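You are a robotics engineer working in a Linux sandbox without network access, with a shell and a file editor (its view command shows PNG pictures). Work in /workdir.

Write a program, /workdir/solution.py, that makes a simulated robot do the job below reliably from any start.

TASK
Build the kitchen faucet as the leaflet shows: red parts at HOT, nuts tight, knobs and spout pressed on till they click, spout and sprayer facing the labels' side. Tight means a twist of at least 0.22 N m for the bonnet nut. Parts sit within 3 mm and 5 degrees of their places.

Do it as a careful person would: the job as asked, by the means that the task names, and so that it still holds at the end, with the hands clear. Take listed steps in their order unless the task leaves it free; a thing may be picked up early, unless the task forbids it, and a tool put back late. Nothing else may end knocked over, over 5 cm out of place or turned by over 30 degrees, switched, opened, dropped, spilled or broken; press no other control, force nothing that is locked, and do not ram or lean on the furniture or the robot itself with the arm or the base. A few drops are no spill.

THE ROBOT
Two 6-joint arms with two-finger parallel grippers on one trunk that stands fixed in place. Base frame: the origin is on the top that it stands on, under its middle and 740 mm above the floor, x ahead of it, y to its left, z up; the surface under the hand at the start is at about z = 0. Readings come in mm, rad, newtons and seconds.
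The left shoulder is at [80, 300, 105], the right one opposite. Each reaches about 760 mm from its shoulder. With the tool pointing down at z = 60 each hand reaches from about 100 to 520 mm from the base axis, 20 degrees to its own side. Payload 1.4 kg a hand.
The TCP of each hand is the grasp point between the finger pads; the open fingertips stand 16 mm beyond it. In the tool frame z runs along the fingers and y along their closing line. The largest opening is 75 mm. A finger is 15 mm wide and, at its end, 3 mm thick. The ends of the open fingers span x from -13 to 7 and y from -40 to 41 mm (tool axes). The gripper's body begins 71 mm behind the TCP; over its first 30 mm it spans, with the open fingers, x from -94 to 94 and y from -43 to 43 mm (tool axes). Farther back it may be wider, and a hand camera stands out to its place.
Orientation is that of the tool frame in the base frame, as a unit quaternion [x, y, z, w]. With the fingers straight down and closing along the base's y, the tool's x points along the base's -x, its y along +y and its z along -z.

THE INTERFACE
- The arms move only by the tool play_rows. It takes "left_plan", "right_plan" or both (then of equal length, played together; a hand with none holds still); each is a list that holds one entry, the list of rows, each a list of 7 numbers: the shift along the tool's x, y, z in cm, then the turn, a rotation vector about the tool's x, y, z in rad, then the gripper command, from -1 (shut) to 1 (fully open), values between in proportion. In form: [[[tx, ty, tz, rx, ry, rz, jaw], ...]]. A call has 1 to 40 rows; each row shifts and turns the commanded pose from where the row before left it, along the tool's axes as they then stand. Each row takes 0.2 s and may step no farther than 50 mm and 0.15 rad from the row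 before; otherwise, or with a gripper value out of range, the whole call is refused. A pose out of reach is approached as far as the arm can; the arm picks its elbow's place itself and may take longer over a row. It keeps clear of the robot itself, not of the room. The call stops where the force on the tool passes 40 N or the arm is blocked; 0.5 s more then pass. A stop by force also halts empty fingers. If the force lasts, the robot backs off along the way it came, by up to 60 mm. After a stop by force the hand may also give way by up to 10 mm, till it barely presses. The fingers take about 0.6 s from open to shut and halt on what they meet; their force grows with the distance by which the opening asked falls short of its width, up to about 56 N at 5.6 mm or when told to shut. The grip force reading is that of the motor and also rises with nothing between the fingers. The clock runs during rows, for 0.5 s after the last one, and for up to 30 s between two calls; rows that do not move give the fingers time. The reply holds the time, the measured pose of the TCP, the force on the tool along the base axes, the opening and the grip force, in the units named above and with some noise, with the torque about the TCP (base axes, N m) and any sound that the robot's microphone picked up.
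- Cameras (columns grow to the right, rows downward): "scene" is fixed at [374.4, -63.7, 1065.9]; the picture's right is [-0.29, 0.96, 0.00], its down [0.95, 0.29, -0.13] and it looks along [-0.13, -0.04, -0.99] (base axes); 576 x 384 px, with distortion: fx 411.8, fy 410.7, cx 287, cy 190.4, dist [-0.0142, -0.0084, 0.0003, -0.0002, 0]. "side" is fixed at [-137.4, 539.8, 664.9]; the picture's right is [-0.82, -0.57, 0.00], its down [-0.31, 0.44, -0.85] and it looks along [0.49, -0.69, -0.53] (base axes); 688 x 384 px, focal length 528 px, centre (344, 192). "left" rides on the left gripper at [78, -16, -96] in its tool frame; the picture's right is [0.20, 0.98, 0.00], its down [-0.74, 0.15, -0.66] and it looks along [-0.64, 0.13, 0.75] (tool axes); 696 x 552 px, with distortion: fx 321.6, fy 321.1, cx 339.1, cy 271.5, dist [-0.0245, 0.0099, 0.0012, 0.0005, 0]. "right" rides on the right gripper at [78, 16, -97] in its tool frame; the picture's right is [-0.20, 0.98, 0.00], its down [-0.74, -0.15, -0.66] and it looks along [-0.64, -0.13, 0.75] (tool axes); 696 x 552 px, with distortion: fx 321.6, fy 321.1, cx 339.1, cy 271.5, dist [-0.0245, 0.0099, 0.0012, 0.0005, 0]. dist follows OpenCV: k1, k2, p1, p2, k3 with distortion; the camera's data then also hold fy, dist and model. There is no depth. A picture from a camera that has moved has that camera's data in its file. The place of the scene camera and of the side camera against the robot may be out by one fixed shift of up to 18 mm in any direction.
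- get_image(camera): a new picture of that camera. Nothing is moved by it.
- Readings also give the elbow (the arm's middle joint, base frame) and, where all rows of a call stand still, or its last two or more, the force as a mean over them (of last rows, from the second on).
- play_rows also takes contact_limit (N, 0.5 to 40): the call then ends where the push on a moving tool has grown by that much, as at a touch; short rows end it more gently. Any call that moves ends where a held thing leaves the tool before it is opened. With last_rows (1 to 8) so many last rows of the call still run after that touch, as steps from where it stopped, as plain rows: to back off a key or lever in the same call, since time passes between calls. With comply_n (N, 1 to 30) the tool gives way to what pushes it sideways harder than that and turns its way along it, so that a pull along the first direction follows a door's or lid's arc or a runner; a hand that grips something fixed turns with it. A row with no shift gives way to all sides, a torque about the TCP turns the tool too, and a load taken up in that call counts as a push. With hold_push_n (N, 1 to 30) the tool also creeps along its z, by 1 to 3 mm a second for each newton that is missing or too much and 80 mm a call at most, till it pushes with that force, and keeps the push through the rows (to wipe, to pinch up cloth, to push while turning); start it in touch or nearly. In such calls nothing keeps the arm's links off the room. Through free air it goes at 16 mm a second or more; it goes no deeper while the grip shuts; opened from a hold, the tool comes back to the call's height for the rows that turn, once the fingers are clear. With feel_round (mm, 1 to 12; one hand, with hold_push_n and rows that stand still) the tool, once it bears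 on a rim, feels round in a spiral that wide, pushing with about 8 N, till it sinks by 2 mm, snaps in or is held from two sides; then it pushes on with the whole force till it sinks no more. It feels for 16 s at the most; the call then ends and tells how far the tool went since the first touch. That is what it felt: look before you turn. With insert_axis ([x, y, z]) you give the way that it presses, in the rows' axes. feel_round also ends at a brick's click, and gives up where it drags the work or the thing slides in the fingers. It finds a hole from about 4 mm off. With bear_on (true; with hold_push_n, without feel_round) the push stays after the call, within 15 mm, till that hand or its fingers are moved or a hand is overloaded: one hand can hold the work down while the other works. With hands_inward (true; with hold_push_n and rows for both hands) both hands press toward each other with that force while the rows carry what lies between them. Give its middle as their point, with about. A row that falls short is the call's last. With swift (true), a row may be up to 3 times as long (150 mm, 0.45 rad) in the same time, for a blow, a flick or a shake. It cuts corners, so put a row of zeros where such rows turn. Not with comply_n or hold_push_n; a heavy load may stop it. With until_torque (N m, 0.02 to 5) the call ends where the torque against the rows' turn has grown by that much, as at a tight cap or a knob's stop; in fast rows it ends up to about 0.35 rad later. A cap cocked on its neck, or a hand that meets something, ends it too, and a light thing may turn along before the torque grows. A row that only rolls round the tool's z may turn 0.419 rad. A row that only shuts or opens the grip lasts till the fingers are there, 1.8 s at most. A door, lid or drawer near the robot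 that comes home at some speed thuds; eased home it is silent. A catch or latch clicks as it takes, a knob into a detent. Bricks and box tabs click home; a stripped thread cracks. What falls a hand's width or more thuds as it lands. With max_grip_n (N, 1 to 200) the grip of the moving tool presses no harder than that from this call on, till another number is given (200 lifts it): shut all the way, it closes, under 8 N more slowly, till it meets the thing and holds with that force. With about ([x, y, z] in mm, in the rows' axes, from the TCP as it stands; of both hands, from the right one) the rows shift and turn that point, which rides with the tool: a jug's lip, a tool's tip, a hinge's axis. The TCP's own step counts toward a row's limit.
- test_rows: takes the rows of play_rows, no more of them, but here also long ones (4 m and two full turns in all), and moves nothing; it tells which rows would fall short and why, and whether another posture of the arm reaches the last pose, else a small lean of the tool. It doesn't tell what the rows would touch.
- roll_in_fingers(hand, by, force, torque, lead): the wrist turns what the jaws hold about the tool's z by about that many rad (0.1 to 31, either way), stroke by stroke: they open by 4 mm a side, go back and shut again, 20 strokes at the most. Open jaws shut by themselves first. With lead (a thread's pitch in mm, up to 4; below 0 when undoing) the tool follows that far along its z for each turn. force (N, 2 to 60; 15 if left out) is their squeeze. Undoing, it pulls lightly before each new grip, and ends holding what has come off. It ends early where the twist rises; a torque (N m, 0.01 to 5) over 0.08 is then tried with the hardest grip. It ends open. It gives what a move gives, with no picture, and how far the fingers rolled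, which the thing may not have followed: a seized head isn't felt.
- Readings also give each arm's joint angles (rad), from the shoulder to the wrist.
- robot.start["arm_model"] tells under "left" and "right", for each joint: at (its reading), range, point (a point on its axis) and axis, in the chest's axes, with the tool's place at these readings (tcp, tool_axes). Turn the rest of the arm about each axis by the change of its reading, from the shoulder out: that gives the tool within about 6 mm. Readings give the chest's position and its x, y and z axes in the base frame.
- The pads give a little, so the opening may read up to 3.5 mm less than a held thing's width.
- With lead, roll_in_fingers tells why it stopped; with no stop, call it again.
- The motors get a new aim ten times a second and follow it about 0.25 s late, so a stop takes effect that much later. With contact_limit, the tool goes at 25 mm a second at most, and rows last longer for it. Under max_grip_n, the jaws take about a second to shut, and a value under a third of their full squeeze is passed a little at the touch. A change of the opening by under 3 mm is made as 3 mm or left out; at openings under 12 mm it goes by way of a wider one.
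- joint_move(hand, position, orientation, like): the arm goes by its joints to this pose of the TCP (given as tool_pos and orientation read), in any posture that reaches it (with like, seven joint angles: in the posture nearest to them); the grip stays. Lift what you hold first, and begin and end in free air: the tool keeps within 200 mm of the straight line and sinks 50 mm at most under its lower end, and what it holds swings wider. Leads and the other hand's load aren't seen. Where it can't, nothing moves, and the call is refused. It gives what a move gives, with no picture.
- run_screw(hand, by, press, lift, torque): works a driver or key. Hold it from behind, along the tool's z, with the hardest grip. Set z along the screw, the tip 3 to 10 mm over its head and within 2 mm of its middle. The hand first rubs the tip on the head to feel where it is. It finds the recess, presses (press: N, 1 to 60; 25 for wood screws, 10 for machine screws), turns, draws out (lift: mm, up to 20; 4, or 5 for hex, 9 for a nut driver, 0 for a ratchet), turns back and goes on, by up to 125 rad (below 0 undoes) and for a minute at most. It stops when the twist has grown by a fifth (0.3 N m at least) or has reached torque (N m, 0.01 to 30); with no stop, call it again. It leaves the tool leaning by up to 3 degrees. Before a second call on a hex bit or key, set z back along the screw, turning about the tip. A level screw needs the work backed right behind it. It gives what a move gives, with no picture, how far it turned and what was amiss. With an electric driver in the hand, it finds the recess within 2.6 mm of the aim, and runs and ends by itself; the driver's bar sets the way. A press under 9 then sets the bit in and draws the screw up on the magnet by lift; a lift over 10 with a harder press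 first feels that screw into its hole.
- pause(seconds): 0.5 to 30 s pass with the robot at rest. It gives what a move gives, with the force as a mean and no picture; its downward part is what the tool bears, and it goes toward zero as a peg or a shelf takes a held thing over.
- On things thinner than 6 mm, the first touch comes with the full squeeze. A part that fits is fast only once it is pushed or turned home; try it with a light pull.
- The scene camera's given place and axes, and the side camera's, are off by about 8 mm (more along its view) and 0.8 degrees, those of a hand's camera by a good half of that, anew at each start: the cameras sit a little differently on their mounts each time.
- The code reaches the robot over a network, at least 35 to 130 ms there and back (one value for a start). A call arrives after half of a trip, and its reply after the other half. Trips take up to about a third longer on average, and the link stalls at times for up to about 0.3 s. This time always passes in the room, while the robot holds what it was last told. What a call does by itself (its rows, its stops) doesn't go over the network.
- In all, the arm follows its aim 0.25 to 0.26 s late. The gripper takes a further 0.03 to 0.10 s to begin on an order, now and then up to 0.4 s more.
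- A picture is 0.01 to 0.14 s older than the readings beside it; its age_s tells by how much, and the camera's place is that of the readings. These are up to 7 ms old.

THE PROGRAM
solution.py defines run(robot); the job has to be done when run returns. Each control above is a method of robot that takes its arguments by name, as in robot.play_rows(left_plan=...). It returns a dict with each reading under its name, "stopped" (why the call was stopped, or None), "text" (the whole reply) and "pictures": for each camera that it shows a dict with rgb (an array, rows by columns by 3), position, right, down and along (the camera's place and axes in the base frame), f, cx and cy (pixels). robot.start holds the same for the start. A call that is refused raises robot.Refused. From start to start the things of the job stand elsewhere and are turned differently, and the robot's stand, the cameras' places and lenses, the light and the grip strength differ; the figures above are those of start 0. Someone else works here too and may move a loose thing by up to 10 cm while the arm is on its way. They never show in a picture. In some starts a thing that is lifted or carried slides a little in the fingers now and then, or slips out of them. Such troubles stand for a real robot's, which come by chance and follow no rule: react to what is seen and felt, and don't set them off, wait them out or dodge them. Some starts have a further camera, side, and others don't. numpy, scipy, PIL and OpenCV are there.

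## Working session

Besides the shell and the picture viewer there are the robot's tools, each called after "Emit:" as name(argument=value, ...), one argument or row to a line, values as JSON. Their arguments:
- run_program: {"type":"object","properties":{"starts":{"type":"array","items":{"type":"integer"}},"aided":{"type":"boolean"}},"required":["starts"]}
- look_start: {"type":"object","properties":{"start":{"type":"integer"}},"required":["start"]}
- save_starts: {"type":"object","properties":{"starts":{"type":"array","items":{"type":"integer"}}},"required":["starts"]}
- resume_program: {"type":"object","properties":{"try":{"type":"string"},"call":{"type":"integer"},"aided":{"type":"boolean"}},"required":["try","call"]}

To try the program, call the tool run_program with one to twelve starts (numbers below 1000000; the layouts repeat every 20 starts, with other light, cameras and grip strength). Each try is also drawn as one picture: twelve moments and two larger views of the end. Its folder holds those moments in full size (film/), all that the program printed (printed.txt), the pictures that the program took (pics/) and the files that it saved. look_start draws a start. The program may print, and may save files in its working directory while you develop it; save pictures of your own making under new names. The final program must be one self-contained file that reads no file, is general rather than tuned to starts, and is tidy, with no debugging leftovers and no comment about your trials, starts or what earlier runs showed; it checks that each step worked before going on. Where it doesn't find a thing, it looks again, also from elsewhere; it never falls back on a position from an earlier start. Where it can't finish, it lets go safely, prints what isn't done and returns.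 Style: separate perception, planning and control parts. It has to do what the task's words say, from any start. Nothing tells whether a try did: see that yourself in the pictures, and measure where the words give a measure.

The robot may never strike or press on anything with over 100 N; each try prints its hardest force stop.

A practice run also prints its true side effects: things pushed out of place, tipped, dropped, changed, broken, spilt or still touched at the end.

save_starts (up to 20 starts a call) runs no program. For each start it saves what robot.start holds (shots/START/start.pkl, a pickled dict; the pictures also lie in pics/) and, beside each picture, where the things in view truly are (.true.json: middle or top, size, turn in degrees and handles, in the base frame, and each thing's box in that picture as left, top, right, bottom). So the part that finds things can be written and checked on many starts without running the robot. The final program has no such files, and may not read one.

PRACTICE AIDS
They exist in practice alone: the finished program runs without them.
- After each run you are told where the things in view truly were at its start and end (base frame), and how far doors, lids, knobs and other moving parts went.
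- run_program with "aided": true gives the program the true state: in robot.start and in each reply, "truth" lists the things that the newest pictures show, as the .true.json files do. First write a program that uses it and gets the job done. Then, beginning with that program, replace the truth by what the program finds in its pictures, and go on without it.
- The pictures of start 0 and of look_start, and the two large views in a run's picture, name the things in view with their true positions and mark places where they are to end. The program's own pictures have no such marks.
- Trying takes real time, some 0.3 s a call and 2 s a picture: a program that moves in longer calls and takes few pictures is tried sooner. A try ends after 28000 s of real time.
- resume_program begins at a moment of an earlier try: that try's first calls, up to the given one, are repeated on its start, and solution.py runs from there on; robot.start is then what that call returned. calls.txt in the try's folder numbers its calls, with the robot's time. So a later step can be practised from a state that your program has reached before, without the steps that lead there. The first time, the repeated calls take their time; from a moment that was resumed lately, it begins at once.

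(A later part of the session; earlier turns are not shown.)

```bash
cd /workdir && cat src/70_job.py
```

```text
# ======================================================================================
# Control: looking, taking and setting down
# ======================================================================================

class Placing:
    """A held part and the pose on a parent that it is to reach."""

    def __init__(self, world, part, parent, goal):
        self.world, self.part, self.parent, self.goal = world, part, parent, goal

    def offset(self, unknowns=None):
        """Where the part is, seen from its goal."""
        return (inverse(self.world.frame(self.parent, unknowns) @ self.goal) @ self.world.frame(self.part, unknowns))[:3, 3]

    def tool(self, height, aside=np.zeros(3), turned=np.eye(4)):
        """The tool's pose that has the part so high over its goal."""
        return pose(aside + height * UP) @ self.world.frame(self.parent) @ self.goal @ turned @ inverse(self.world.seat(self.part))

    def search(self):
        """Places to try, beside the goal: a camera is least sure along its line of sight."""
        ahead = unit((self.world.frame(self.part) - self.world.camera(self.world.postures[self.part.parent]))[:3, 3] * [1, 1, 0])
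        pattern = np.array([(0, 0), (0, 0), (1, 0), (-1, 0), (0, 1), (0, -1), (2, 0), (-2, 0)])
        return 1.8 * pattern @ [ahead, np.cross(UP, ahead)]

    def entered(self):
        """Whether the part has come to rest in its seat. That, or a rest on the rim, says more about where it is."""
        offset, entry = self.offset(), self.part.entry
        if np.linalg.norm(offset[:2]) > 8:
            return False
        inside = offset[2] < max(entry - 6, entry / 2)
        if inside:
            self.world.belief.learn(lambda x: self.offset(x)[:2], np.zeros(2), 0.5)
        elif offset[2] < entry + 6:
            self.world.belief.learn(lambda x: self.offset(x)[2:], np.array([entry]), 0.5)
        return inside

    def rocking(self, size, rise=0.0):
        """Poses of the tool that rock the part about its axis and a little across it, rising by so much."""
        angles, reach = np.linspace(0, 2 * np.pi, 10 + 8 * size), np.linalg.norm(self.part.points[:, :2], axis=1).max()
        turns = size * np.c_[0.01 * np.sin(2 * angles), 0.01 * np.sin(3 * angles), 1.5 / reach * np.sin(angles)]
        heights = self.offset()[2] + np.linspace(0, rise, len(turns))
        return [self.tool(height, turned=spin(*vector)) for height, vector in zip(heights, turns)]


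class Handler:
    """Moves parts with whichever arm suits, one arm at a time."""
    HOLD_DOUBT = np.array([1.2, 0.5, 1.2, 1.2 * DEG, 2 * DEG, 1.5 * DEG])
    ON_SEAT = doubt(0.3, 0.5, 0.3, 2), doubt(2, 4, 2, 10)
    ON_TABLE = doubt(2, 0, 0, 2), doubt(12, 0.5, 0.5, 15)

    def __init__(self, robot, kit):
        self.world, self.kit = World(robot.start), kit
        self.arms = {hand: Arm(robot, self.world, hand) for hand in HANDS}
        self.finder, self.planner = Finder(self.world, kit), Planner(self.world)
        self.surveys, self.stale, self.seated, self.origins, self.holder_failed = 0, True, set(), {}, False

    def travel(self, arm, goal, opening=None):
        opening = arm.opening if opening is None else opening
        postures, rooms = zip(*Space(self.world, arm.hand).route(goal, max(arm.gap(), opening)))
        if min(rooms) < -6:
            raise Mishap("there is no free way")
        arm.opening = opening
        arm.follow(postures, [np.clip(15 + room, 15, 45) for room in rooms])

    def park(self, hand):
        if np.abs(self.world.joints(hand) - parked(hand)).max() > 0.1:
            self.travel(self.arms[hand], parked(hand), None if self.world.held_by(hand) else FULL_GAP)

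    def use(self, hand):
        self.park(OTHER[hand])
        return self.arms[hand]

    def look_round(self):
        """Views of the whole table from both hands' cameras."""
        views, first = [], self.surveys == 0
        for hand in sorted(HANDS, key=lambda hand: np.abs(self.world.joints(hand) - parked(hand)).max() < 0.1):
            arm, postures, pictures = self.arms[hand], survey_postures(hand, self.surveys), []
            if first:
                arm.follow(raised(hand, self.world.joints(hand), (80, 160, 230)))
            else:
                self.travel(arm, postures[0], FULL_GAP)
            for posture in postures:
                arm.follow([posture])
                pictures.append(arm.picture())
            if first:
                self.world.measure_mount(hand, pictures)
            views += [self.world.view(hand, picture) for picture in pictures]
        self.surveys += 1
        return views

    def survey(self, part):
        """Looks over the table, a second time if a thing has gone missing, and closely at a part if that is in doubt."""
        views = self.look_round()
        if not self.finder.take_stock(views):
            views += self.look_round()
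            self.finder.take_stock(views)
        self.stale = False
        if part in self.finder.doubted:
            self.inspect(part, views)

    def go_to_see(self, part, frame, eyes):
        """Brings a hand's camera near a part's pose, elsewhere than the eyes before; adds its place to them."""
        choice = self.planner.viewing(carry(frame, part.shape.middle), 70 + part.shape.radius, eyes)
        if not np.isfinite(choice.cost):
            raise Mishap(f"no camera gets near the {part.name}")
        arm = self.use(choice.hand)
        self.travel(arm, arm.readings_for(choice.goal), FULL_GAP)
        eyes.append(self.world.camera(self.world.postures[arm.hand])[:3, 3])
        return arm

    def inspect(self, part, views):
        """Looks at a part that may have fallen from one side after another, until two searches agree."""
        world, finder, eyes = self.world, self.finder, []
        for _ in range(5):
            frame = world.frame(part) if part in world.things else pose(finder.last[part][:3, 3] * [1, 1, 0])
            arm = self.go_to_see(part, frame, eyes)
            finder.lose(part)
            views.append(self.watch(arm))
            found = finder.find(part, views)
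            finder.map_clutter(views)
            if found and len(eyes) > 1 and part.lies_alike(frame, world.frame(part)):
                finder.doubted.remove(part)
                return
        raise Mishap(f"how the {part.name} lies is not clear")

    def watch(self, arm, focus=None, strict=True):
        """Takes a picture and measures what is held, what is near the hand, and the thing of interest, which must show."""
        world, view, held = self.world, arm.look(), self.world.held_by(arm.hand)
        if held:
            self.check_hold(arm, view, held)
        for thing in sorted(world.things, key=lambda thing: (thing is not self.kit.body, thing.parent is None)):
            near = thing.shape.distance(carry(inverse(world.frame(thing)), arm.pose()[None, :3, 3]), 200)[0] < 170
            if near and thing not in (held, focus) and world.sight(view, thing) > 0.2:
                loose = thing.parent is None and thing is not self.kit.body
                if loose:
                    world.belief.loosen(thing, doubt(1, 0, 0, 1))
                fit = world.measure(view, thing)
                self.stale |= loose and fit.share > 0.6 and fit.support < 0.35
        if focus and not self.refit(view, focus, self.ON_SEAT if focus.parent else self.ON_TABLE):
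            if strict and world.sight(view, focus) > 0.15:
                self.finder.doubted.add(focus)
                raise Mishap(f"the {focus.name} is not where it was")
        return view

    def refit(self, view, thing, spreads):
        """Measures a thing that may have moved; tells whether it was found."""
        found = self.world.follow(view, thing, spreads)
        keyed = thing in self.kit.keyed and (thing.parent in HANDS or thing.parent is None and upright(self.world.frame(thing)))
        if found and keyed and self.world.better_yaw(view, thing):
            self.world.follow(view, thing, [spreads[0] + doubt(0, 0, 0, 3)])
        return found

    def check_hold(self, arm, view, part):
        """Measures how a part sits in the fingers: it may have slid, or swung about their closing line."""
        if not arm.holds(part):
            raise Mishap(f"the {part.name} has left the fingers")
        self.world.pair(view, part)
        wide = self.HOLD_DOUBT * [4, 1, 4, 1, 3, 2]
        if not self.refit(view, part, (self.HOLD_DOUBT / 2, wide, wide * [2, 1, 2, 2, 1.5, 1.5])):
            hold = self.world.seat(part)
            frames = [spin(y=angle) @ hold for angle in np.arange(-48, 49, 12) * DEG]
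            if not locate(self.world, part, [Guesses(frames, wide)], [view], Finder.LEAST, arm.hand):
                self.world.put(part, hold, self.HOLD_DOUBT, arm.hand)

    def over(self, arm, part, tool):
        """Postures that lead straight up from a pose of the tool until the fingers are clear of a part."""
        top = carry(self.world.frame(part), part.points)[:, 2].max()
        height = max(top + 18 - carry(tool, FINGER_TIP)[2], 30)
        return raised(arm.hand, arm.readings_for(tool), np.linspace(0, height, int(height / 30) + 2)[1:])

    def reach(self, part, plan, place=None):
        """Brings the open jaws round a part as a plan chooses; the plan is made anew after each look from above."""
        def target():
            return (place() if place else self.world.frame(part)) @ choice.grip.tool @ shift(y=choice.grip.aside)

        def turn_from(tool):
            return np.linalg.norm(difference(target(), tool)[3:])

        choice = plan()
        for number in range(4):
            if not np.isfinite(choice.cost):
                break
            arm, self.planner.tried = self.use(choice.hand), (choice.hand, part, target())
            self.travel(arm, self.over(arm, part, target())[-1], part.opening)
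            self.watch(arm, part, part not in self.seated)
            before, choice = target(), plan()
            if not np.isfinite(choice.cost) or choice.hand != arm.hand or (number < 2 and turn_from(before) > 35 * DEG):
                continue
            way, self.planner.tried = self.over(arm, part, target()), (choice.hand, part, target())
            self.travel(arm, way[-1])
            for joints in way[-2::-1]:
                arm.line(self.world.tool(Posture(arm.hand, joints)))
            hover, before = self.world.tool(Posture(arm.hand, way[0])) @ inverse(target()), target()
            arm.settle(hover @ target(), 1.5)
            self.watch(arm, part, part not in self.seated)
            if turn_from(before) > 15 * DEG:
                choice = plan()
                continue
            arm.settle(hover @ target(), 1.2)
            if arm.feel_to(target()) > 5:
                raise Mishap(f"the fingers met something at the {part.name}")
            return arm, choice
        raise Mishap(f"no hand gets at the {part.name}")

    def close_on(self, arm, part, grip, force=200.0):
        arm.snapped = False
        arm.set_opening(0, force)
        if abs(arm.gap() - part.width - grip.wider) > 4:
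            self.finder.doubted.add(part)
            raise Mishap(f"the jaws missed the {part.name}")

    def take(self, part, plan):
        """Grips a part; from then on it rides with the hand."""
        arm, choice = self.reach(part, plan)
        self.close_on(arm, part, choice.grip)
        hold, self.world.held_views = inverse(arm.pose()) @ self.world.frame(part), []
        self.world.put(part, shift(y=-(hold @ choice.grip.tool)[1, 3]) @ hold, self.HOLD_DOUBT, arm.hand)
        return arm, choice

    def lift(self, arm, part, parent):
        """Lifts a part that stood on a parent; from under an edge it is first drawn out. Tells whether it came."""
        way, hold = np.zeros(3) if parent else Space(self.world, arm.hand).way_out(part), self.world.seat(part)
        stood = pose(way) @ self.world.frame(part)
        height = part.rise if upright(stood) and stood[2, 3] < 5 else max(part.rise, part.clear)
        if way.any() and not arm.drag(way):
            return False
        arm.borne = part.weight
        arm.line(shift(z=height) @ stood @ inverse(hold), 6.0)
        self.watch(arm)
        moved, tip = inverse(hold) @ self.world.seat(part), carry(inverse(hold), FINGER_TIP)
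        slid = np.linalg.norm(carry(moved @ spin(z=-heading(moved)), tip) - tip) > 6
        if slid:
            arm.feel_to(stood @ inverse(hold))
        return not slid

    def draw_out(self, arm, part):
        """Rocks a part up out of its hole; the light holder comes along while it cants. Tells whether it came alone."""
        world, holder = self.world, self.kit.holder
        placing = Placing(world, part, None, pose(world.frame(part)[:3, 3]) @ spin(z=heading(world.frame(part))))
        stood, arm.borne = holder in world.things and world.frame(holder), part.weight
        if stood is not False:
            self.origins[part] = inverse(stood) @ placing.goal
        for size in (2, 3, 4):
            for rise in (8, 14):
                arm.trace(placing.rocking(size, rise))
            arm.line(placing.tool(part.clear + 4), 6.0)
            view = self.watch(arm)
            if stood is False or not self.refit(view, holder, (doubt(3, 0.3, 0.3, 3), doubt(6, 18, 3, 6))):
                return True
            risen = carry(world.frame(holder), holder.points)[:, 2].min() > 6 or tilt(world.frame(holder)) > 6 * DEG
            if not risen:
                return True
            arm.feel_to(placing.tool(0))
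            world.put(holder, stood, doubt(4, 0.1, 0.1, 4))
        return False

    def pick_up(self, part, goals):
        """Takes a part in a grip that suits some goals, and lifts it clear of where it stood."""
        parent = part.parent
        arm, _ = self.take(part, lambda: self.planner.carrying(part, goals))
        in_hole = not part.stands and tilt(self.world.frame(part)) < 40 * DEG
        if not (self.draw_out(arm, part) if in_hole else self.lift(arm, part, parent)):
            self.let_go(arm, part, self.world.frame(part))
            raise Mishap(f"the {part.name} is stuck, or slid in the fingers")
        return arm

    def carry_over(self, arm, part, goals):
        """Brings the held part over the handiest of some goals, choosing anew if it has turned in the fingers."""
        for _ in range(3):
            hold = self.world.seat(part)
            costs = self.planner.placing_costs(arm.hand, part, inverse(hold)[None], goals)[0]
            if not np.isfinite(costs).any():
                break
            goal, lean = np.unravel_index(costs.argmin(), costs.shape)
            placing = Placing(self.world, part, goals.parent, goals.frames[goal] @ inverse(hold) @ LEANS[lean] @ hold)
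            self.travel(arm, raised(arm.hand, arm.readings_for(placing.tool(part.clear)), (0, 16))[-1])
            self.watch(arm)
            if np.linalg.norm(difference(self.world.seat(part), hold)[3:]) < 15 * DEG:
                return placing, goals.frames[goal]
        raise Mishap(f"the {part.name} can't be set down as it is held")

    def set_down(self, arm, part, goals):
        """Lowers the held part into the handiest of some goals; gives its pose there."""
        placing, goal = self.carry_over(arm, part, goals)
        arm.line(placing.tool(part.clear if goals.parent else 10))
        if not (self.insert(arm, placing) if goals.parent else arm.feel_to(placing.tool(-2), 3.5) < 15):
            arm.line(placing.tool(part.clear))
            raise Mishap(f"the {part.name} does not go into its place")
        return self.world.frame(goals.parent) @ goal

    def insert(self, arm, placing):
        """Lines a part up by sight and lowers it; where it lands on the rim it is lifted and tried again nearby."""
        hover = placing.part.entry + 6
        for number, aside in enumerate(placing.search()):
            arm.line(placing.tool(hover, aside))
            for tolerance in (0.7,) if number else (1.5, 0.7):
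                arm.settle(placing.tool(hover, aside), tolerance)
                self.watch(arm)
            arm.settle(placing.tool(hover, aside), 0.7)
            if np.linalg.norm(difference(arm.pose(), placing.tool(hover, aside)) * [1, 1, 0.3, 100, 100, 100]) > 8:
                self.stale = True
                break
            for size in range(4):
                if size:
                    arm.trace(placing.rocking(size), -5 * UP, until_torque=0.25)
                arm.feel_to(placing.tool(-2, aside * (size == 0)), 3.5)
                self.watch(arm)
                if not placing.entered():
                    break
                if placing.offset()[2] < 2.4:
                    return True
        return False

    def let_go(self, arm, part, frame, parent=None):
        """Leaves the held part where it should now be on a parent, and looks at it as the fingers draw clear."""
        arm.borne = 0.0
        arm.bear_down(0.0)
        self.world.put(part, frame, doubt(1, 1.5, 1, 3) if parent else doubt(2, 0.3, 0.3, 3), parent)
        arm.set_opening(max(part.parting, arm.gap() + 8))
        centres, radii = gripper_balls(arm.hand, round(arm.opening))
        rising = inverse(self.world.frame(part)) @ np.array([shift(z=height) for height in range(10, 90, 8)]) @ arm.pose()
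        if not part.stands and (part.shape.distance(carry(rising, centres), 40) - radii).min() < 0:
            arm.line(arm.pose() @ shift(z=-35), 10.0)
        way = self.over(arm, part, arm.pose())
        for number, joints in enumerate(way):
            arm.line(self.world.tool(Posture(arm.hand, joints)), 10.0)
            if number == 0:
                self.watch(arm, part)

    def put_away(self, arm, part):
        """Gives the held part a safe place: a free hole of the holder if it needs one, or a free spot of the table."""
        holes, self.holder_failed = [] if part.stands or self.holder_failed else self.finder.holes(), True
        goals = (self.planner.holder_places(part, self.kit.holder, holes, self.origins) if holes
                 else self.planner.resting_places(part))
        frame = self.set_down(arm, part, goals)
        self.holder_failed = False
        if not upright(frame):
            self.finder.doubted.add(part)
        self.let_go(arm, part, frame)

    def back_off(self, arm):
        """After a mishap: opens an empty hand a little, and lifts it straight out of wherever it is."""
        arm.borne = 0.0
        arm.bear_down(0.0)
        if arm.opening == 0:
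            arm.set_opening(min(arm.gap() + 12, FULL_GAP))
        for joints in raised(arm.hand, self.world.joints(arm.hand), (20, 45)) if arm.pose()[2, 3] < 280 else ():
            arm.line(self.world.tool(Posture(arm.hand, joints)), 10.0)


def swung(axis, tool, angle, pace):
    """Poses that turn a tool about the z of a frame, by at most pace rad each."""
    angles = np.linspace(0, angle, int(np.ceil(abs(angle) / pace)) + 1)[1:]
    return [axis @ spin(z=yaw) @ inverse(axis) @ tool for yaw in angles]


# ======================================================================================
# The job
# ======================================================================================

class Builder(Handler):
    """Goes through the leaflet's steps, checking each, and trying it again where it failed."""
    SNUG, TIGHT, TRIES = 0.15, 0.45, 10

    def __init__(self, robot):
        super().__init__(robot, Kit())
        self.depths, self.faced = {}, set()

    def offset(self, part):
        """How far a part is off its seat: across and up in mm, leaning and turned in rad."""
        error = inverse(self.world.frame(self.kit.body) @ part.seat) @ self.world.frame(part)
        yaw = wrap(heading(error), part.symmetry) if part.symmetry else 0.0
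        return np.linalg.norm(error[:2, 3]), error[2, 3] + self.depths.get(part, 0.0), tilt(error), yaw

    def home(self, part):
        """The pose on the body that a part has if it sits right, turned as it is now."""
        yaw = heading(inverse(self.world.frame(self.kit.body)) @ self.world.frame(part))
        return part.seat @ shift(z=-self.depths.get(part, 0.0)) @ spin(z=yaw)

    def accept(self, part):
        """Tells whether a part sits right; if so, it serves as a landmark from then on."""
        across, up, lean, _ = self.offset(part)
        right = across < 3 and abs(up) < 3.5 and lean < 5 * DEG
        if right:
            self.world.put(part, self.home(part), doubt(0.4, 1, 0.5, 1.5), self.kit.body)
            self.finder.doubted.discard(part)
        return right

    def leave(self, arm, part):
        """Lets go of a part on its seat and checks that it sits right."""
        self.seated.add(part)
        if arm.snapped:
            self.depths[part] = self.kit.SNAP_TRAVEL
        self.let_go(arm, part, self.home(part), self.kit.body)
        if not self.accept(part):
            raise Mishap(f"the {part.name} does not sit right")

    def confirm(self, part):
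        """Looks at a seated part from one side after another until it shows sitting right; else it is in doubt."""
        eyes = []
        for _ in range(3):
            view = self.watch(self.go_to_see(part, self.world.frame(part), eyes))
            if self.refit(view, part, self.ON_SEAT) and self.accept(part):
                return
        self.finder.doubted.add(part)

    def seat(self, part):
        """Brings a part onto its seat, unless it is there; by way of the table if no hand can do that at once."""
        if part in self.seated and self.accept(part):
            return
        self.seated.discard(part)
        self.faced.discard(part)
        self.depths.pop(part, None)
        goals = Goals(self.kit.body, part.seat @ part.turns)
        if not part.stands:
            goals = Goals(self.kit.body, part.seat @ ALL_TURNS, (YAWS > 0) + 0.3 * np.abs(wrap(YAWS)))
        self.relay(part, goals)
        arm = self.pick_up(part, goals)
        self.set_down(arm, part, goals)
        self.leave(arm, part)

    def relay(self, part, goals):
        """Moves a part, or turns it over, on the table where that eases its way to the goals."""
        for _ in range(3):
            direct, fallen = self.planner.carrying(part, goals).cost, not upright(self.world.frame(part))
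            if direct < 5:
                return
            stopovers = self.planner.stopovers(part, goals)
            if not len(stopovers.frames) or self.planner.carrying(part, stopovers).cost + 1 >= direct:
                return
            arm = self.pick_up(part, stopovers)
            self.let_go(arm, part, self.set_down(arm, part, stopovers))
            if not fallen:
                return
            self.finder.doubted.add(part)
            self.survey(part)

    def face(self, part):
        """Swivels a seated part until it faces the labels' side: closely at first, as the spout is stiff once pressed on."""
        for limit in np.linspace(3.5 if part in self.faced else 1, 4, 9) * DEG:
            if abs(self.offset(part)[3]) < limit:
                self.faced.add(part)
                return
            arm, choice = self.take(part, lambda: self.planner.turning(part, self.world.frame(part), -self.offset(part)[3]))
            arm.trace(swung(self.world.frame(part), arm.pose(), choice.goal, 0.08))
            self.leave(arm, part)
        raise Mishap(f"the {part.name} does not face the labels' side")

    def tighten(self, nut):
        """Screws a nut down, stroke by stroke: quickly in a light grip until it is snug, then slowly in a hard one."""
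        def axis():
            return self.world.frame(self.kit.body) @ nut.seat @ shift(z=1.5 - self.kit.NUT_TRAVEL)

        def go_back():
            arm.bear_down(0.0)
            arm.set_opening(nut.opening)
            middle = choice.goal / 2
            turned = wrap(heading(inverse(axis()) @ arm.pose() @ inverse(start) @ axis()) - middle) + middle
            self.depths[nut] = min(self.depths.get(nut, 0.0) + abs(turned) * self.kit.NUT_LEAD, self.kit.NUT_TRAVEL)
            arm.trace(swung(axis(), start, turned, 0.13)[-2::-1] + [start])
            return abs(turned)

        self.world.belief.loosen(nut, doubt(0, 2, 0, 0))
        arm, choice = self.reach(nut, lambda: self.planner.turning(nut, axis(), -210 * DEG), axis)
        start, total, tight = axis() @ choice.grip.tool, 0.0, False
        while total < 12 * np.pi and not tight:
            self.close_on(arm, nut, choice.grip, 25.0)
            snug = not arm.trace(swung(axis(), start, choice.goal, 0.11), -1.5 * UP, until_torque=self.SNUG)
            total += max(go_back(), 0.5)
            if snug:
                self.close_on(arm, nut, choice.grip)
                tight = not arm.trace(swung(axis(), start, max(choice.goal, -0.9), 0.025), -1.5 * UP, until_torque=self.TIGHT)
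                total += go_back()
        self.depths[nut] = self.kit.NUT_TRAVEL
        self.leave(arm, nut)
        if not tight:
            raise Mishap("a bonnet nut does not get tight")

    def press(self, part):
        """Presses a seated part down, harder and harder, until it clicks."""
        if part in self.depths:
            return
        arm, _ = self.take(part, lambda: self.planner.pressing(part))
        start = arm.pose()
        for lift in (0, 6):
            if lift and not arm.snapped:
                arm.line(shift(z=lift) @ start, 3.0, 8 * UP)
                arm.line(start, 3.0)
            for push in np.linspace(0, PRESS, 6)[1:]:
                if not arm.snapped:
                    arm.bear_down(push)
            arm.bear_down(0.0)
        self.leave(arm, part)
        if part not in self.depths:
            raise Mishap(f"the {part.name} does not click")

    def fit(self, part):
        """Does what is left to do of all that the leaflet asks for a part."""
        kit = self.kit
        for step, parts in ((self.seat, kit.parts), (self.tighten, kit.nuts), (self.face, kit.swivelling),
                            (self.press, (*kit.knobs, kit.spout)), (self.face, kit.swivelling)):
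            if part in parts:
                step(part)

    def recover(self):
        """Frees the hands after a mishap, without dropping what they hold."""
        for arm in self.arms.values():
            part = self.world.held_by(arm.hand)
            if part and part in self.seated:
                self.leave(arm, part)
            elif part and arm.holds(part):
                self.put_away(arm, part)
            else:
                if part:
                    self.finder.lose(part)
                    self.finder.doubted.add(part)
                self.stale |= arm.pose()[2, 3] < 280
                self.back_off(arm)

    def attempt(self, part):
        """Fits one part; after a mishap it frees the hands, looks round anew if need be, and tries again."""
        for number in range(self.TRIES):
            try:
                if number:
                    self.recover()
                if part in self.seated and part in self.world.things:
                    self.confirm(part)
                if self.stale or part not in self.world.things or part in self.finder.doubted:
                    self.survey(part)
                if self.kit.body not in self.world.things:
                    self.stale = True
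                    raise Mishap("the body is not to be seen")
                if part not in self.world.things:
                    self.finder.doubted.add(part)
                    raise Mishap(f"the {part.name} is not to be seen")
                self.fit(part)
                self.planner.shunned, self.planner.tried = [], None
                return True
            except TROUBLES as trouble:
                print(f"{part.name}: {trouble}")
                self.planner.shun()
        return False

    def clear_away(self):
        """Frees the hands and parks them."""
        for _ in range(self.TRIES):
            try:
                if any(self.world.held_by(hand) for hand in HANDS):
                    self.recover()
                for hand in HANDS:
                    self.park(hand)
                return
            except TROUBLES as trouble:
                print(f"parking: {trouble}")

    def build(self):
        """Fits the parts in the leaflet's order, and then looks over those that a knock could still have moved."""
        parts = self.kit.parts + self.kit.swivelling
        while parts and self.attempt(parts[0]):
            parts.pop(0)
        self.clear_away()
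        print("Not done: " + ", ".join(part.name for part in dict.fromkeys(parts)) if parts else "The faucet is built.")


def run(robot):
    Builder(robot).build()
```

```bash
cd /workdir && cat src/30_view.py src/32_belief.py src/34_world.py
```

```text
# ======================================================================================
# Perception: pictures and the fitting of outlines
# ======================================================================================

CONTRAST = np.array([[0.33, 0.34, 0.33], [1.1, -1.1, 0.0], [0.45, 0.45, -0.9]], np.float32)


def stated_pose(picture):
    u, _, v = np.linalg.svd(np.array([picture["right"], picture["down"], picture["along"]], float).T)
    return pose(picture["position"], u @ v)


def ramp(values, start, end):
    return np.clip((values - start) / (end - start), 0, 1)


def tints(rgb):
    """For each pixel the logarithms of red over green, of green over blue, and of green."""
    red, green, blue = np.moveaxis(np.log(cv2.GaussianBlur(rgb, (0, 0), 0.7) + 8), -1, 0)
    return np.stack([red - green, green - blue, green], -1)


def colour_maps(tint, glare):
    """How much each pixel looks like each of the kit's colours, from its tint relative to the table's."""
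    u, v, light = np.moveaxis(tint, -1, 0)
    red, blue = ramp(u - np.maximum(v, 0), 0.2, 0.45), ramp(-u - v, 0.4, 0.65)
    brass, grey = ramp(v - u + np.clip(u, 0, 0.2), 0.18, 0.38), ramp(-u - v, 0.1, 0.22) * (1 - blue)
    table = ramp(np.hypot(u, v), 0.1, 0.05) * ramp(light, -1.5, -1.1)
    table = np.maximum(table, 0.5 * glare * (1 - brass) * (1 - red) * (1 - blue))
    unrest = np.sqrt(np.abs(cv2.GaussianBlur(light ** 2, (0, 0), 2) - cv2.GaussianBlur(light, (0, 0), 2) ** 2))
    return {"red": red, "blue": blue, "brass": brass, "white": grey * ramp(light, -0.9, -0.4),
            "chrome": np.maximum(grey, 0.7 * ramp(unrest, 0.1, 0.25) * (1 - brass)),
            "black": ramp(-u - v, 0.1, 0.22) * ramp(light, -0.3, -0.7),
            "wood": ramp(np.hypot(u - 0.13, v - 0.11), 0.135, 0.07),
            "stone": ramp(u - v, 0.03, 0.09) * (1 - red) * (1 - blue) * (1 - grey),
            "table": table, "bare": cv2.erode(table, np.ones((3, 3)))}


class View:
    """One picture, with the arm's posture and the pose of its camera."""

    def __init__(self, picture, posture, camera):
        self.posture, self.camera = posture, camera
        self.rgb = cv2.GaussianBlur(picture["rgb"].astype(np.float32), (0, 0), 0.6)
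        self.size = np.array(self.rgb.shape[1::-1])
        self.clear = np.pad(np.ones(self.size[::-1] - 8, np.uint8), 4)
        self.colours, self.blurred, self.twins = {}, {}, []
        self.focal = np.array([picture["f"], picture.get("fy", picture["f"])], float)
        self.centre = np.array([picture["cx"], picture["cy"]], float)
        self.distortion = np.array(picture.get("dist", np.zeros(5)), float)

    def pixels(self, local):
        """Where points given in the camera's frame show in the picture."""
        xy = np.clip(local[..., :2] / np.maximum(local[..., 2:], 5.0), -2, 2)
        x, y = xy[..., 0], xy[..., 1]
        k1, k2, p1, p2, _ = self.distortion
        r2 = x * x + y * y
        gain = 1 + r2 * (k1 + k2 * r2)
        bent = np.stack([x * gain + 2 * p1 * x * y + p2 * (r2 + 2 * x * x),
                         y * gain + 2 * p2 * x * y + p1 * (r2 + 2 * y * y)], -1)
        return bent * self.focal + self.centre

    def project(self, points):
        return self.pixels(carry(inverse(self.camera), points))

    def cover(self, mask, corners, margin):
        """Clears in a mask what lies behind the convex body with these corners."""
        local = carry(inverse(self.camera), corners)
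        local = local[local[:, 2] > 5]
        if len(local) > 2:
            hull = cv2.convexHull(np.round(self.pixels(local)).astype(np.int32))
            cv2.fillConvexPoly(mask, hull, 0)
            cv2.polylines(mask, [hull], True, 0, 2 * margin)

    def shows(self, pixels):
        return sample(self.clear, pixels) > 0

    def likeness(self, colour, pixels, blur):
        key = colour, max(1, round(blur / 2))
        if key not in self.blurred:
            self.blurred[key] = cv2.GaussianBlur(self.colours[colour], (0, 0), key[1])
        return np.where(self.shows(pixels), sample(self.blurred[key], pixels) / 255, 0.3)

    def normals(self, local, directions):
        step = unit(self.pixels(local + 0.2 * directions) - self.pixels(local))
        return np.stack([-step[..., 1], step[..., 0]], -1)

    def edges(self, pixels, normals, window):
        """For each pixel the likeliest edge along its normal: the offset to it and its contrast."""
        steps = np.arange(-window - 1.5, window + 1.51, 0.5)
        sideways = normals[:, None, None, ::-1] * [1, -1] * np.array([-1.0, 0.0, 1.0])[:, None]
        places = pixels[:, None, None] + steps[:, None, None] * normals[:, None, None] + sideways
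        profile = sample(self.rgb, places).mean(2) @ CONTRAST.T
        slope = np.linalg.norm(profile[:, 2:] - profile[:, :-2], axis=2)
        level = profile[:, :, 0].mean(1, keepdims=True) + 15
        left, middle, right = slope[:, :-2], slope[:, 1:-1], slope[:, 2:]
        peak = (middle > left) & (middle >= right)
        merit = peak * np.sqrt(middle) * np.exp(-0.5 * (steps[2:-2] / window) ** 2 * 2)
        at = np.arange(len(pixels)), merit.argmax(1)
        bend = np.minimum(left[at] - 2 * middle[at] + right[at], -1e-6)
        offset = steps[2:-2][at[1]] + 0.25 * np.clip((left[at] - right[at]) / bend, -1, 1)
        return offset, peak[at] * middle[at] / level[:, 0]

    def contrast(self, pixels, normals, reach):
        """How strongly the picture changes across each pixel's normal, from 0 to 1."""
        a = sample(self.rgb, pixels + reach * normals) @ CONTRAST.T
        b = sample(self.rgb, pixels - reach * normals) @ CONTRAST.T
        change = np.linalg.norm(a - b, axis=-1) / (0.5 * (a[..., 0] + b[..., 0]) + 15)
        return np.where(self.shows(pixels), change / (change + 0.15), 0.25)


class Outline:
    """The edges that a thing shows in a view, and how they move with a filter's unknowns."""

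    def __init__(self, view, points, directions, to_camera, unknowns, columns, share=1.0):
        self.view, self.points, self.directions, self.to_camera, self.share = view, points, directions, to_camera, share
        self.gains, frame = np.zeros((6, len(unknowns))), to_camera(unknowns)
        for column in columns:
            step = 1e-4 * (np.arange(len(unknowns)) == column)
            self.gains[:, column] = difference(to_camera(unknowns + step), frame) / 1e-4

    def place(self, unknowns, points=None):
        """The points' pixels, and how these move with a nudge of the thing in the camera's frame."""
        frame = self.to_camera(unknowns)
        local = carry(frame, self.points if points is None else points)
        depth = np.maximum(local[:, 2], 5.0)[:, None, None]
        slopes = np.concatenate([np.broadcast_to(np.eye(2), (len(local), 2, 2)), -local[:, :2, None] / depth], 2)
        slopes = slopes * self.view.focal[:, None] / depth
        return self.view.pixels(local), np.concatenate([slopes, np.cross((local - frame[:3, 3])[:, None], slopes)], 2)

    def normals(self, unknowns):
        frame = self.to_camera(unknowns)
        return self.view.normals(carry(frame, self.points), self.directions @ frame[:3, :3].T)

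    def match(self, unknowns, window):
        """For each point: how far its edge lies off, how a nudge changes that, and how far to trust it."""
        (pixels, slopes), normals = self.place(unknowns), self.normals(unknowns)
        offsets, contrast = self.view.edges(pixels, normals, window)
        trust = contrast ** 2 / (contrast ** 2 + 0.04 ** 2) * self.view.shows(pixels)
        return offsets, np.einsum("ni,nij->nj", normals, slopes), trust

    def likeness(self, unknowns, spots):
        """For each colour, how well the picture agrees with the thing's spots of it."""
        return {colour: self.view.likeness(colour, self.place(unknowns, points)[0], 1).mean() for colour, points in spots.items()}

    def boldness(self, unknowns):
        """The contrast across all of the outline, less what plain ground would give."""
        return np.sum(self.view.contrast(self.place(unknowns)[0], self.normals(unknowns), 1.3) - 0.33)

    def weights(self, unknowns):
        """How much each point counts: less on long straight runs."""
        shown, normals = self.view.shows(self.place(unknowns)[0]), self.normals(unknowns)
        return shown / (0.2 + np.mean(np.exp(25 * ((normals @ normals[::3].T) ** 2 - 1)), 1))

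    def support(self, unknowns):
        """The share of the points that have an edge right where they show."""
        (offsets, _, trust), weights = self.match(unknowns, 2), self.weights(unknowns)
        return weights @ (trust * (np.abs(offsets) < 0.9)) / max(weights.sum(), 25)

    def sameness(self, unknowns, other):
        """The share of the outline's length in the picture that has its edge at the very same place in another view."""
        twin = Outline(other, self.points, self.directions, self.to_camera, unknowns, [])
        (offsets, _, trust), (twin_offsets, _, twin_trust) = self.match(unknowns, 3), twin.match(unknowns, 3)
        weights = self.weights(unknowns) * trust * twin_trust / carry(self.to_camera(unknowns), self.points)[:, 2]
        return weights @ (np.abs(offsets - twin_offsets) < 0.5) / (weights.sum() + 1e-9)


class Belief:
    """A Kalman filter over named groups of unknowns."""
    PIXEL_NOISE = 1.5

    def __init__(self):
        self.slots, self.mean, self.covariance = {}, np.zeros(0), np.zeros((0, 0))

    def restart(self, key, spread, mean=0.0):
        if key not in self.slots:
            self.slots[key] = slice(len(self.mean), len(self.mean) + len(spread))
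            self.mean, self.covariance = np.pad(self.mean, (0, len(spread))), np.pad(self.covariance, (0, len(spread)))
        self.loosen(key, spread, keep=0.0)
        self.mean[self.slots[key]] = mean

    def loosen(self, key, spread, keep=1.0):
        """Keeps a share of a group's values and adds doubt to them."""
        slot, keep = self.slots[key], np.broadcast_to(keep, np.shape(spread))
        self.mean[slot] *= keep
        self.covariance[slot] *= keep[:, None]
        self.covariance[:, slot] *= keep
        self.covariance[slot, slot] += np.diag(np.square(spread))

    def columns(self, keys):
        return [k for key in keys for k in range(len(self.mean))[self.slots[key]]]

    def learn(self, predict, observed, noise):
        """Takes in that a function of the unknowns was observed to have these values."""
        expected = predict(self.mean)
        slopes = np.array([predict(self.mean + step) - expected for step in 1e-4 * np.eye(len(self.mean))]).T / 1e-4
        cross = self.covariance @ slopes.T
        gain = cross @ np.linalg.inv(slopes @ cross + np.diag(np.broadcast_to(noise, expected.shape) ** 2))
        self.mean, self.covariance = self.mean + gain @ (observed - expected), self.covariance - gain @ cross.T

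    def fit(self, outlines, windows, start=None):
        """The mean and covariance that the outlines' edges lead to; nothing is changed yet."""
        gains = np.vstack([outline.gains for outline in outlines])
        cross = self.covariance @ gains.T
        spread, unknowns = gains @ cross, self.mean if start is None else start
        for window in windows:
            matches = [outline.match(unknowns, window) for outline in outlines]
            offsets, trust = (np.concatenate([match[k] for match in matches]) for k in (0, 2))
            slopes = block_diag(*[match[1] for match in matches])
            wanted = offsets + slopes @ gains @ (unknowns - self.mean)
            for scale in np.maximum(window * np.array([0.6, 0.4, 0.3, 0.2, 0.2]), 0.5):
                misses = wanted - slopes @ (gains @ (unknowns - self.mean))
                weighted = slopes.T * trust / (1 + (misses / scale) ** 2) ** 2 / self.PIXEL_NOISE ** 2
                told = weighted @ slopes
                share = np.linalg.inv(np.eye(len(told)) + told @ spread)
                unknowns = self.mean + cross @ share @ weighted @ wanted
        covariance = self.covariance - cross @ share @ told @ cross.T
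        return unknowns, (covariance + covariance.T) / 2

    def guesses(self, outline, spots, count):
        """Searches the range of doubt, coarse to fine, for where the outline and its coloured spots fit best."""
        cross = self.covariance @ outline.gains.T
        sizes, axes = np.linalg.eigh(outline.gains @ cross)
        sizes = np.maximum(sizes, 1e-12)
        few = np.linspace(0, len(outline.points) - 1, min(len(outline.points), 120)).astype(int)
        pixels, slopes = (a[few] for a in outline.place(self.mean))
        normals, root = outline.normals(self.mean)[few], axes * np.sqrt(sizes)
        _, reach, modes = np.linalg.svd(slopes.reshape(-1, 6) @ root / np.sqrt(len(few)), full_matrices=False)
        nudges = root @ modes.T
        spots = {colour: outline.place(self.mean, points) for colour, points in spots.items()}

        def merits(cells, step):
            total = outline.view.contrast(pixels + np.einsum("nij,cj->cni", slopes @ nudges, cells), normals, step).mean(1)
            for colour, (places, moves) in spots.items():
                places = places + np.einsum("nij,cj->cni", moves @ nudges, cells)
                total += outline.view.likeness(colour, places, step).mean(1) / len(spots)
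            return total - 0.004 * np.sum(cells ** 2, 1)

        step = 1.5
        while np.prod(2 * np.floor(3.2 * reach / step) + 1) > 6000:
            step *= 1.25
        cells = lattice([np.arange(-n, n + 1) for n in np.floor(3.2 * reach / step)]) * step / reach
        cells = cells[np.linalg.norm(cells, axis=1) < 4]
        while True:
            cells = cells[spread_out(cells, merits(cells, step), step / reach, 3 * count)]
            if step < 2:
                break
            step /= 2
            around = lattice([(-1, 0, 1) if 2.5 * r > step else (0,) for r in reach]) * step / reach
            cells = (cells[:, None] + around[np.count_nonzero(around, axis=1) <= 3]).reshape(-1, 6)
        return [self.mean + cross @ (axes / sizes) @ axes.T @ nudges @ cell for cell in cells[:count]]


def overall(likeness):
    """One measure for the likeness in all colours; chrome has none of its own."""
    return np.exp(np.mean(np.log(np.add(list(likeness.values()), 0.01)))) if likeness else 0.8


def spread_out(cells, merits, apart, count):
    """The numbers of the best cells, none of them a close neighbour of a better one."""
    chosen, merits = [], merits.copy()
    while len(chosen) < count and np.isfinite(merits.max()):
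        chosen.append(merits.argmax())
        merits[np.all(np.abs(cells - cells[chosen[-1]]) < np.multiply(1.01, apart), 1)] = -np.inf
    return chosen


# ======================================================================================
# Perception: where the hands, the cameras and the things truly are
# ======================================================================================

def doubt(across, up, lean, yaw):
< truncated lines 274-323 >
...lf.belief, self.things, self.clutter, self.held_views = Belief(), [], None, []
        self.postures, self.gaps, self.looked_from, self.stated, self.table_tints = {}, {}, {}, {}, {}
        self.read(start)
        for hand in HANDS:
            self.belief.restart((hand, "joints"), np.r_[self.OFFSETS, self.SAG / 2 + 1e-6], np.r_[np.zeros(6), self.SAG])
            self.belief.restart((hand, "base"), doubt(15, 8, 0.35, 0.01), [0, 0, 0, 0, -0.75 * DEG, 0])
            self.belief.restart((hand, "play"), self.PLAY)
            self.belief.restart((hand, "camera"), doubt(5, 5, 0.35, 0.35))
            self.stated[hand] = inverse(tool_pose(hand, self.joints(hand))) @ stated_pose(start["pictures"][hand])
            self.looked_from[hand], self.table_tints[hand] = self.postures[hand], 0
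        for hand in HANDS:
            self.belief.learn(lambda x: self.frame(hand, x)[:3, 3], start[hand + "_tool_pos"], 2.0)

    def read(self, reply):
        for hand in HANDS:
            self.postures[hand], self.gaps[hand] = Posture(hand, read_joints(reply, hand)), reply[hand + "_finger_gap"]

    def joints(self, hand):
        return self.postures[hand].joints

    def group(self, key, unknowns=None):
        return (self.belief.mean if unknowns is None else unknowns)[self.belief.slots[key]]

    def play_kept(self, posture):
        """The share of each joint's play, as last seen, that still holds in this posture."""
        moved = posture.joints - self.looked_from[posture.hand].joints
        return np.exp(-(moved / 0.005) ** 2 - np.linalg.norm(moved, axis=-1, keepdims=True) / 0.4)

    def joint_errors(self, posture, unknowns=None):
        errors, play = self.group((posture.hand, "joints"), unknowns), self.group((posture.hand, "play"), unknowns)
        return errors[:6] + errors[6:] * posture.levers + self.play_kept(posture) * play

    def footing(self, hand, unknowns=None):
        """How the whole arm is displaced from where its readings have it."""
        return nudged(pose(SHOULDER[hand]), self.group((hand, "base"), unknowns)) @ pose(-SHOULDER[hand])

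    def tool(self, posture, unknowns=None):
        """The tool's true pose at one or many sets of readings."""
        joints = posture.joints + self.joint_errors(posture, unknowns)
        return self.footing(posture.hand, unknowns) @ tool_pose(posture.hand, joints)

    def balls(self, posture, gap):
        """The true centres, and the radii, of the balls that fill an arm at one or many sets of readings."""
        centres, radii = arm_balls(posture.hand, posture.joints + self.joint_errors(posture), gap)
        return carry(self.footing(posture.hand), centres), radii

    def readings_for(self, hand, tool):
        """The joint readings at one or many true poses of the tool."""
        joints = joints_for(hand, inverse(self.footing(hand)) @ tool)
        return joints - self.joint_errors(Posture(hand, joints - self.joint_errors(Posture(hand, joints))))

    def frame(self, of, unknowns=None):
        """The true pose of a hand's tool or of a thing."""
        if of in HANDS:
            return self.tool(self.postures[of], unknowns)
        return np.eye(4) if of is None else self.frame(of.parent, unknowns) @ self.seat(of, unknowns)

    def frame_in(self, view, thing, unknowns):
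        """A thing's pose when a view was taken: a held one has come along with the hand since."""
        held = thing.parent == view.posture.hand
        return self.tool(view.posture, unknowns) @ self.seat(thing, unknowns) if held else self.frame(thing, unknowns)

    def seat(self, thing, unknowns=None):
        """The thing's pose on its parent. In a hand it turns about the fingers, elsewhere about its own origin."""
        change = self.group(thing, unknowns)
        return nudge(change) @ thing.anchor if thing.parent in HANDS else nudged(thing.anchor, change)

    def mount(self, hand, unknowns=None):
        return nudged(CAMERA_MOUNT[hand], self.group((hand, "camera"), unknowns))

    def camera(self, posture, unknowns=None):
        return self.tool(posture, unknowns) @ self.mount(posture.hand, unknowns)

    def middle(self, thing):
        return carry(self.frame(thing), thing.shape.middle)

    def keys(self, of):
        if of in HANDS:
            return [(of, "base"), (of, "joints"), (of, "play")]
        return [of] + self.keys(of.parent) if of else []

    def put(self, thing, frame, spread, parent=None):
        """Starts afresh with a thing at a pose on a parent."""
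        thing.parent, thing.anchor = parent, frame
        self.belief.restart(thing, spread)
        self.belief.restart((thing, "size"), [thing.SIZE_DOUBT])
        if thing not in self.things:
            self.things.append(thing)

    def state(self):
        return self.belief.mean.copy(), self.belief.covariance.copy(), dict(self.looked_from)

    def restore(self, state):
        self.belief.mean, self.belief.covariance = (np.pad(part, (0, len(self.belief.mean) - len(part))) for part in state[:2])
        self.looked_from = dict(state[2])

    def forget(self, thing):
        self.things = [other for other in self.things if thing not in self.keys(other)]

    def held_by(self, hand):
        return next((thing for thing in self.things if thing.parent == hand), None)

    def view(self, hand, picture):
        """Makes a view of a new picture, with the robot's own gripper masked and its colours sorted."""
        self.postures[hand] = Posture(hand, joints_for(hand, stated_pose(picture) @ inverse(self.stated[hand])))
        view = View(picture, self.postures[hand], self.camera(self.postures[hand]))
        for piece in gripper_pieces(hand, self.gaps[hand]):
            view.cover(view.clear, carry(self.frame(hand), piece), 3)
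        for other in HANDS:
            centres, radii = self.balls(self.postures[other], self.gaps[other])
            thick = radii > (35 if other == hand else 10)
            for centre, radius in zip(centres[thick], radii[thick]):
                view.cover(view.clear, centre + (radius + 10) * BALL, 1)
        tint = tints(view.rgb)
        maps = colour_maps(tint - self.table_tint(view, tint).astype(np.float32), ramp(view.rgb.max(2), 235, 250))
        view.colours = {colour: (255 * likeness + 0.5).astype(np.uint8) for colour, likeness in maps.items()}
        return view

    def table_tint(self, view, tint):
        """The commonest wood-like tint on the table, over all of this camera's pictures."""
        local = carry(inverse(view.camera), lattice([np.arange(40.0, 560, 8), np.arange(-600.0, 400, 8), [0.0]]))
        pixels = view.pixels(local[local[:, 2] > 50])
        found = sample(tint, pixels[view.shows(pixels)])
        counts = np.histogram2d(found[:, 0], found[:, 1], self.TINT_BINS)[0]
        self.table_tints[view.posture.hand] += ndimage.gaussian_filter(counts, 1.5)
        peak = np.unravel_index(self.table_tints[view.posture.hand].argmax(), counts.shape)
        hue = np.array([bins[k] + 0.005 for bins, k in zip(self.TINT_BINS, peak)])
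        wood = found[np.linalg.norm(found[:, :2] - hue, axis=1) < 0.05]
        return np.r_[hue, np.median(wood[:, 2]) if len(wood) > 40 else np.median(tint[..., 2]) + 0.2]

    def unexplained(self, view, colours=None):
        """A mask of the view's pixels that show neither the robot nor a known thing, or none of these colours on it."""
        mask = view.clear.copy()
        for shape, frame in [(STAND, np.eye(4))] + [(thing.shape, self.frame(thing)) for thing in self.things]:
            for colour, piece in shape.pieces:
                if colours is None or colour in colours:
                    view.cover(mask, carry(frame, piece), 2)
        return mask

    def attend(self, view):
        """Turns to a view: the joints' play there is only partly what it was in the view before."""
        hand = view.posture.hand
        if self.looked_from[hand] is not view.posture:
            kept = self.play_kept(view.posture)
            self.belief.loosen((hand, "play"), self.PLAY * np.sqrt(1.02 - kept ** 2), kept)
            self.belief.loosen((hand, "joints"), np.r_[self.OFFSETS, self.SAG] * 0.01)
            self.looked_from[hand] = view.posture

    def visible(self, view, thing, points, unknowns):
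        """Which of the thing's points nothing else hides."""
        camera = self.camera(view.posture, unknowns)
        places = carry(self.frame_in(view, thing, unknowns), points)
        local = carry(inverse(camera), places)
        keep = (local[:, 2] > 20) & view.shows(view.pixels(local))
        for other in self.things:
            if other is not thing and keep.any():
                inward = inverse(self.frame(other, unknowns))
                keep[keep] = ~other.shape.hides(carry(inward, places[keep]), carry(inward, camera[:3, 3]), 0.8)
        return keep

    def sight(self, view, thing):
        """The share of a thing that a view should show."""
        return self.visible(view, thing, thing.points[:30], self.belief.mean).mean()

    def outline(self, view, thing, unknowns):
        """The edges that a thing should show. It may look a little larger or smaller than it is, as if nearer or farther."""
        def to_camera(x):
            frame = inverse(self.camera(view.posture, x)) @ self.frame_in(view, thing, x)
            return pose(self.group((thing, "size"), x) * carry(frame, thing.shape.middle)) @ frame

        hand, eye = view.posture.hand, inverse(to_camera(unknowns))[:3, 3]
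        spacing = max(1.2, 3 * np.linalg.norm(eye - thing.shape.middle) / view.focal[0])
        points, directions = thing.shape.edges(eye, spacing)
        keep = self.visible(view, thing, points, unknowns)
        if keep.sum() < 12:
            return None
        keys = {(hand, "camera"), (thing, "size")} | set(self.keys(hand)) ^ set(self.keys(thing))
        return Outline(view, points[keep], directions[keep], to_camera, unknowns, self.belief.columns(keys), keep.mean())

    def spots(self, view, thing, unknowns):
        """Points of each colour that show on the thing."""
        eye, found = (inverse(self.frame_in(view, thing, unknowns)) @ self.camera(view.posture, unknowns))[:3, 3], {}
        for colour, points in thing.spots.items():
            points = points[thing.shape.distance(points + 3 * unit(eye - points)) > 1.2]
            points = points[~thing.shape.hides(points, eye)]
            points = points[self.visible(view, thing, points, unknowns)]
            if len(points) > 3:
                found[colour] = points[::-(-len(points) // 40)]
        return found

    def pair(self, view, thing):
        """Gives a view as twins those earlier ones that show a held thing at the same place, against other backgrounds."""
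        outline = self.outline(view, thing, self.belief.mean)
        alike = [other for other in self.held_views if outline and outline.sameness(self.belief.mean, other) > 0.5]
        apart = [np.linalg.norm((other.camera - view.camera)[:2, 3]) for other in alike]
        view.twins = [alike[k] for k in np.argsort(apart)[-2:] if apart[k] > 20]
        if min(apart, default=np.inf) > 20:
            self.held_views = self.held_views[-5:] + [view]

    def best_fit(self, outlines, spots, tries):
        """Searches the outlines' range of doubt and fits them at the likeliest places; gives the best unknowns."""
        def merit(x):
            return sum(outline.support(x) + 0.5 * overall(outline.likeness(x, its)) for outline, its in zip(outlines, spots))

        guesses = [guess for outline, its in zip(outlines, spots) for guess in self.belief.guesses(outline, its, tries)]
        fits = [self.belief.fit(outlines, (4, 2.5), guess)[0] for guess in guesses]
        return max(fits + [self.belief.fit(outlines, (2,))[0]], key=merit)

    def measure(self, view, thing, least=0.45, tries=3):
        """Fits a thing to a view, a held one also to its twins; learns from that if at least so much of its outline is there."""
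        self.attend(view)
        outlines = [self.outline(each, thing, self.belief.mean) for each in [view] + view.twins * (thing.parent in HANDS)]
        if outlines[0] is None:
            return Fit(0.0, {}, 0.0)
        outlines = list(filter(None, outlines))
        spots = [self.spots(outline.view, thing, self.belief.mean) for outline in outlines]
        unknowns = self.best_fit(outlines, spots, tries)
        outlines = [self.outline(outline.view, thing, unknowns) or outline for outline in outlines]
        unknowns, covariance = self.belief.fit(outlines, (3, 2), unknowns)
        support = np.mean([outline.support(unknowns) for outline in outlines])
        fit = Fit(support, outlines[0].likeness(unknowns, spots[0]), outlines[0].share)
        if fit.support >= least:
            self.belief.mean, self.belief.covariance = unknowns, covariance
        return fit

    def follow(self, view, thing, spreads):
        """Measures a thing with more and more doubt added, and keeps the best fit. Tells whether that is a fair one;
        where the colours agree, fainter edges will do."""
        before, best, state = self.state(), 0.0, None
        for number, spread in enumerate(spreads):
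            if number < 2 or best < 0.6:
                self.restore(before)
                self.belief.loosen(thing, spread)
                fit = self.measure(view, thing, 0.0, 4)
                support = fit.support - number * max(0.05, 0.03 / (fit.share + 0.01))
                support += 0.1 * ramp(min(fit.likeness.values(), default=0.0), 0.4, 0.7)
                if support > best:
                    best, state = support, self.state()
        self.restore(state if best > 0.4 else before)
        return best > 0.4

    def better_yaw(self, view, thing):
        """Tries all yaws of a thing whose yaw shows only in small features. Tells whether another one was taken."""
        anchor, yaws, merits = thing.anchor, wrap(np.arange(0, thing.symmetry, 6 * DEG), thing.symmetry), []
        for yaw in yaws:
            thing.anchor = anchor @ spin(z=yaw)
            outline = self.outline(view, thing, self.belief.mean)
            merits.append(outline.boldness(self.belief.mean) if outline else 0.0)
        better = max(merits) > merits[0] + 3
        thing.anchor = anchor @ spin(z=yaws[np.argmax(merits)]) if better else anchor
        return better

    def measure_mount(self, hand, pictures):
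        """Finds the camera's place on the tool from the open fingers; a mean of pictures blurs their background."""
        blend = dict(pictures[0], rgb=np.mean([picture["rgb"] for picture in pictures], 0))
        outline = Outline(View(blend, None, np.eye(4)), *finger_edges(hand, FULL_GAP),
                          lambda x: inverse(self.mount(hand, x)), self.belief.mean,
                          self.belief.columns([(hand, "camera")]))
        self.belief.mean, self.belief.covariance = self.belief.fit([outline], (2, 2), self.best_fit([outline], [{}], 6))
        return outline.support(self.belief.mean)
```

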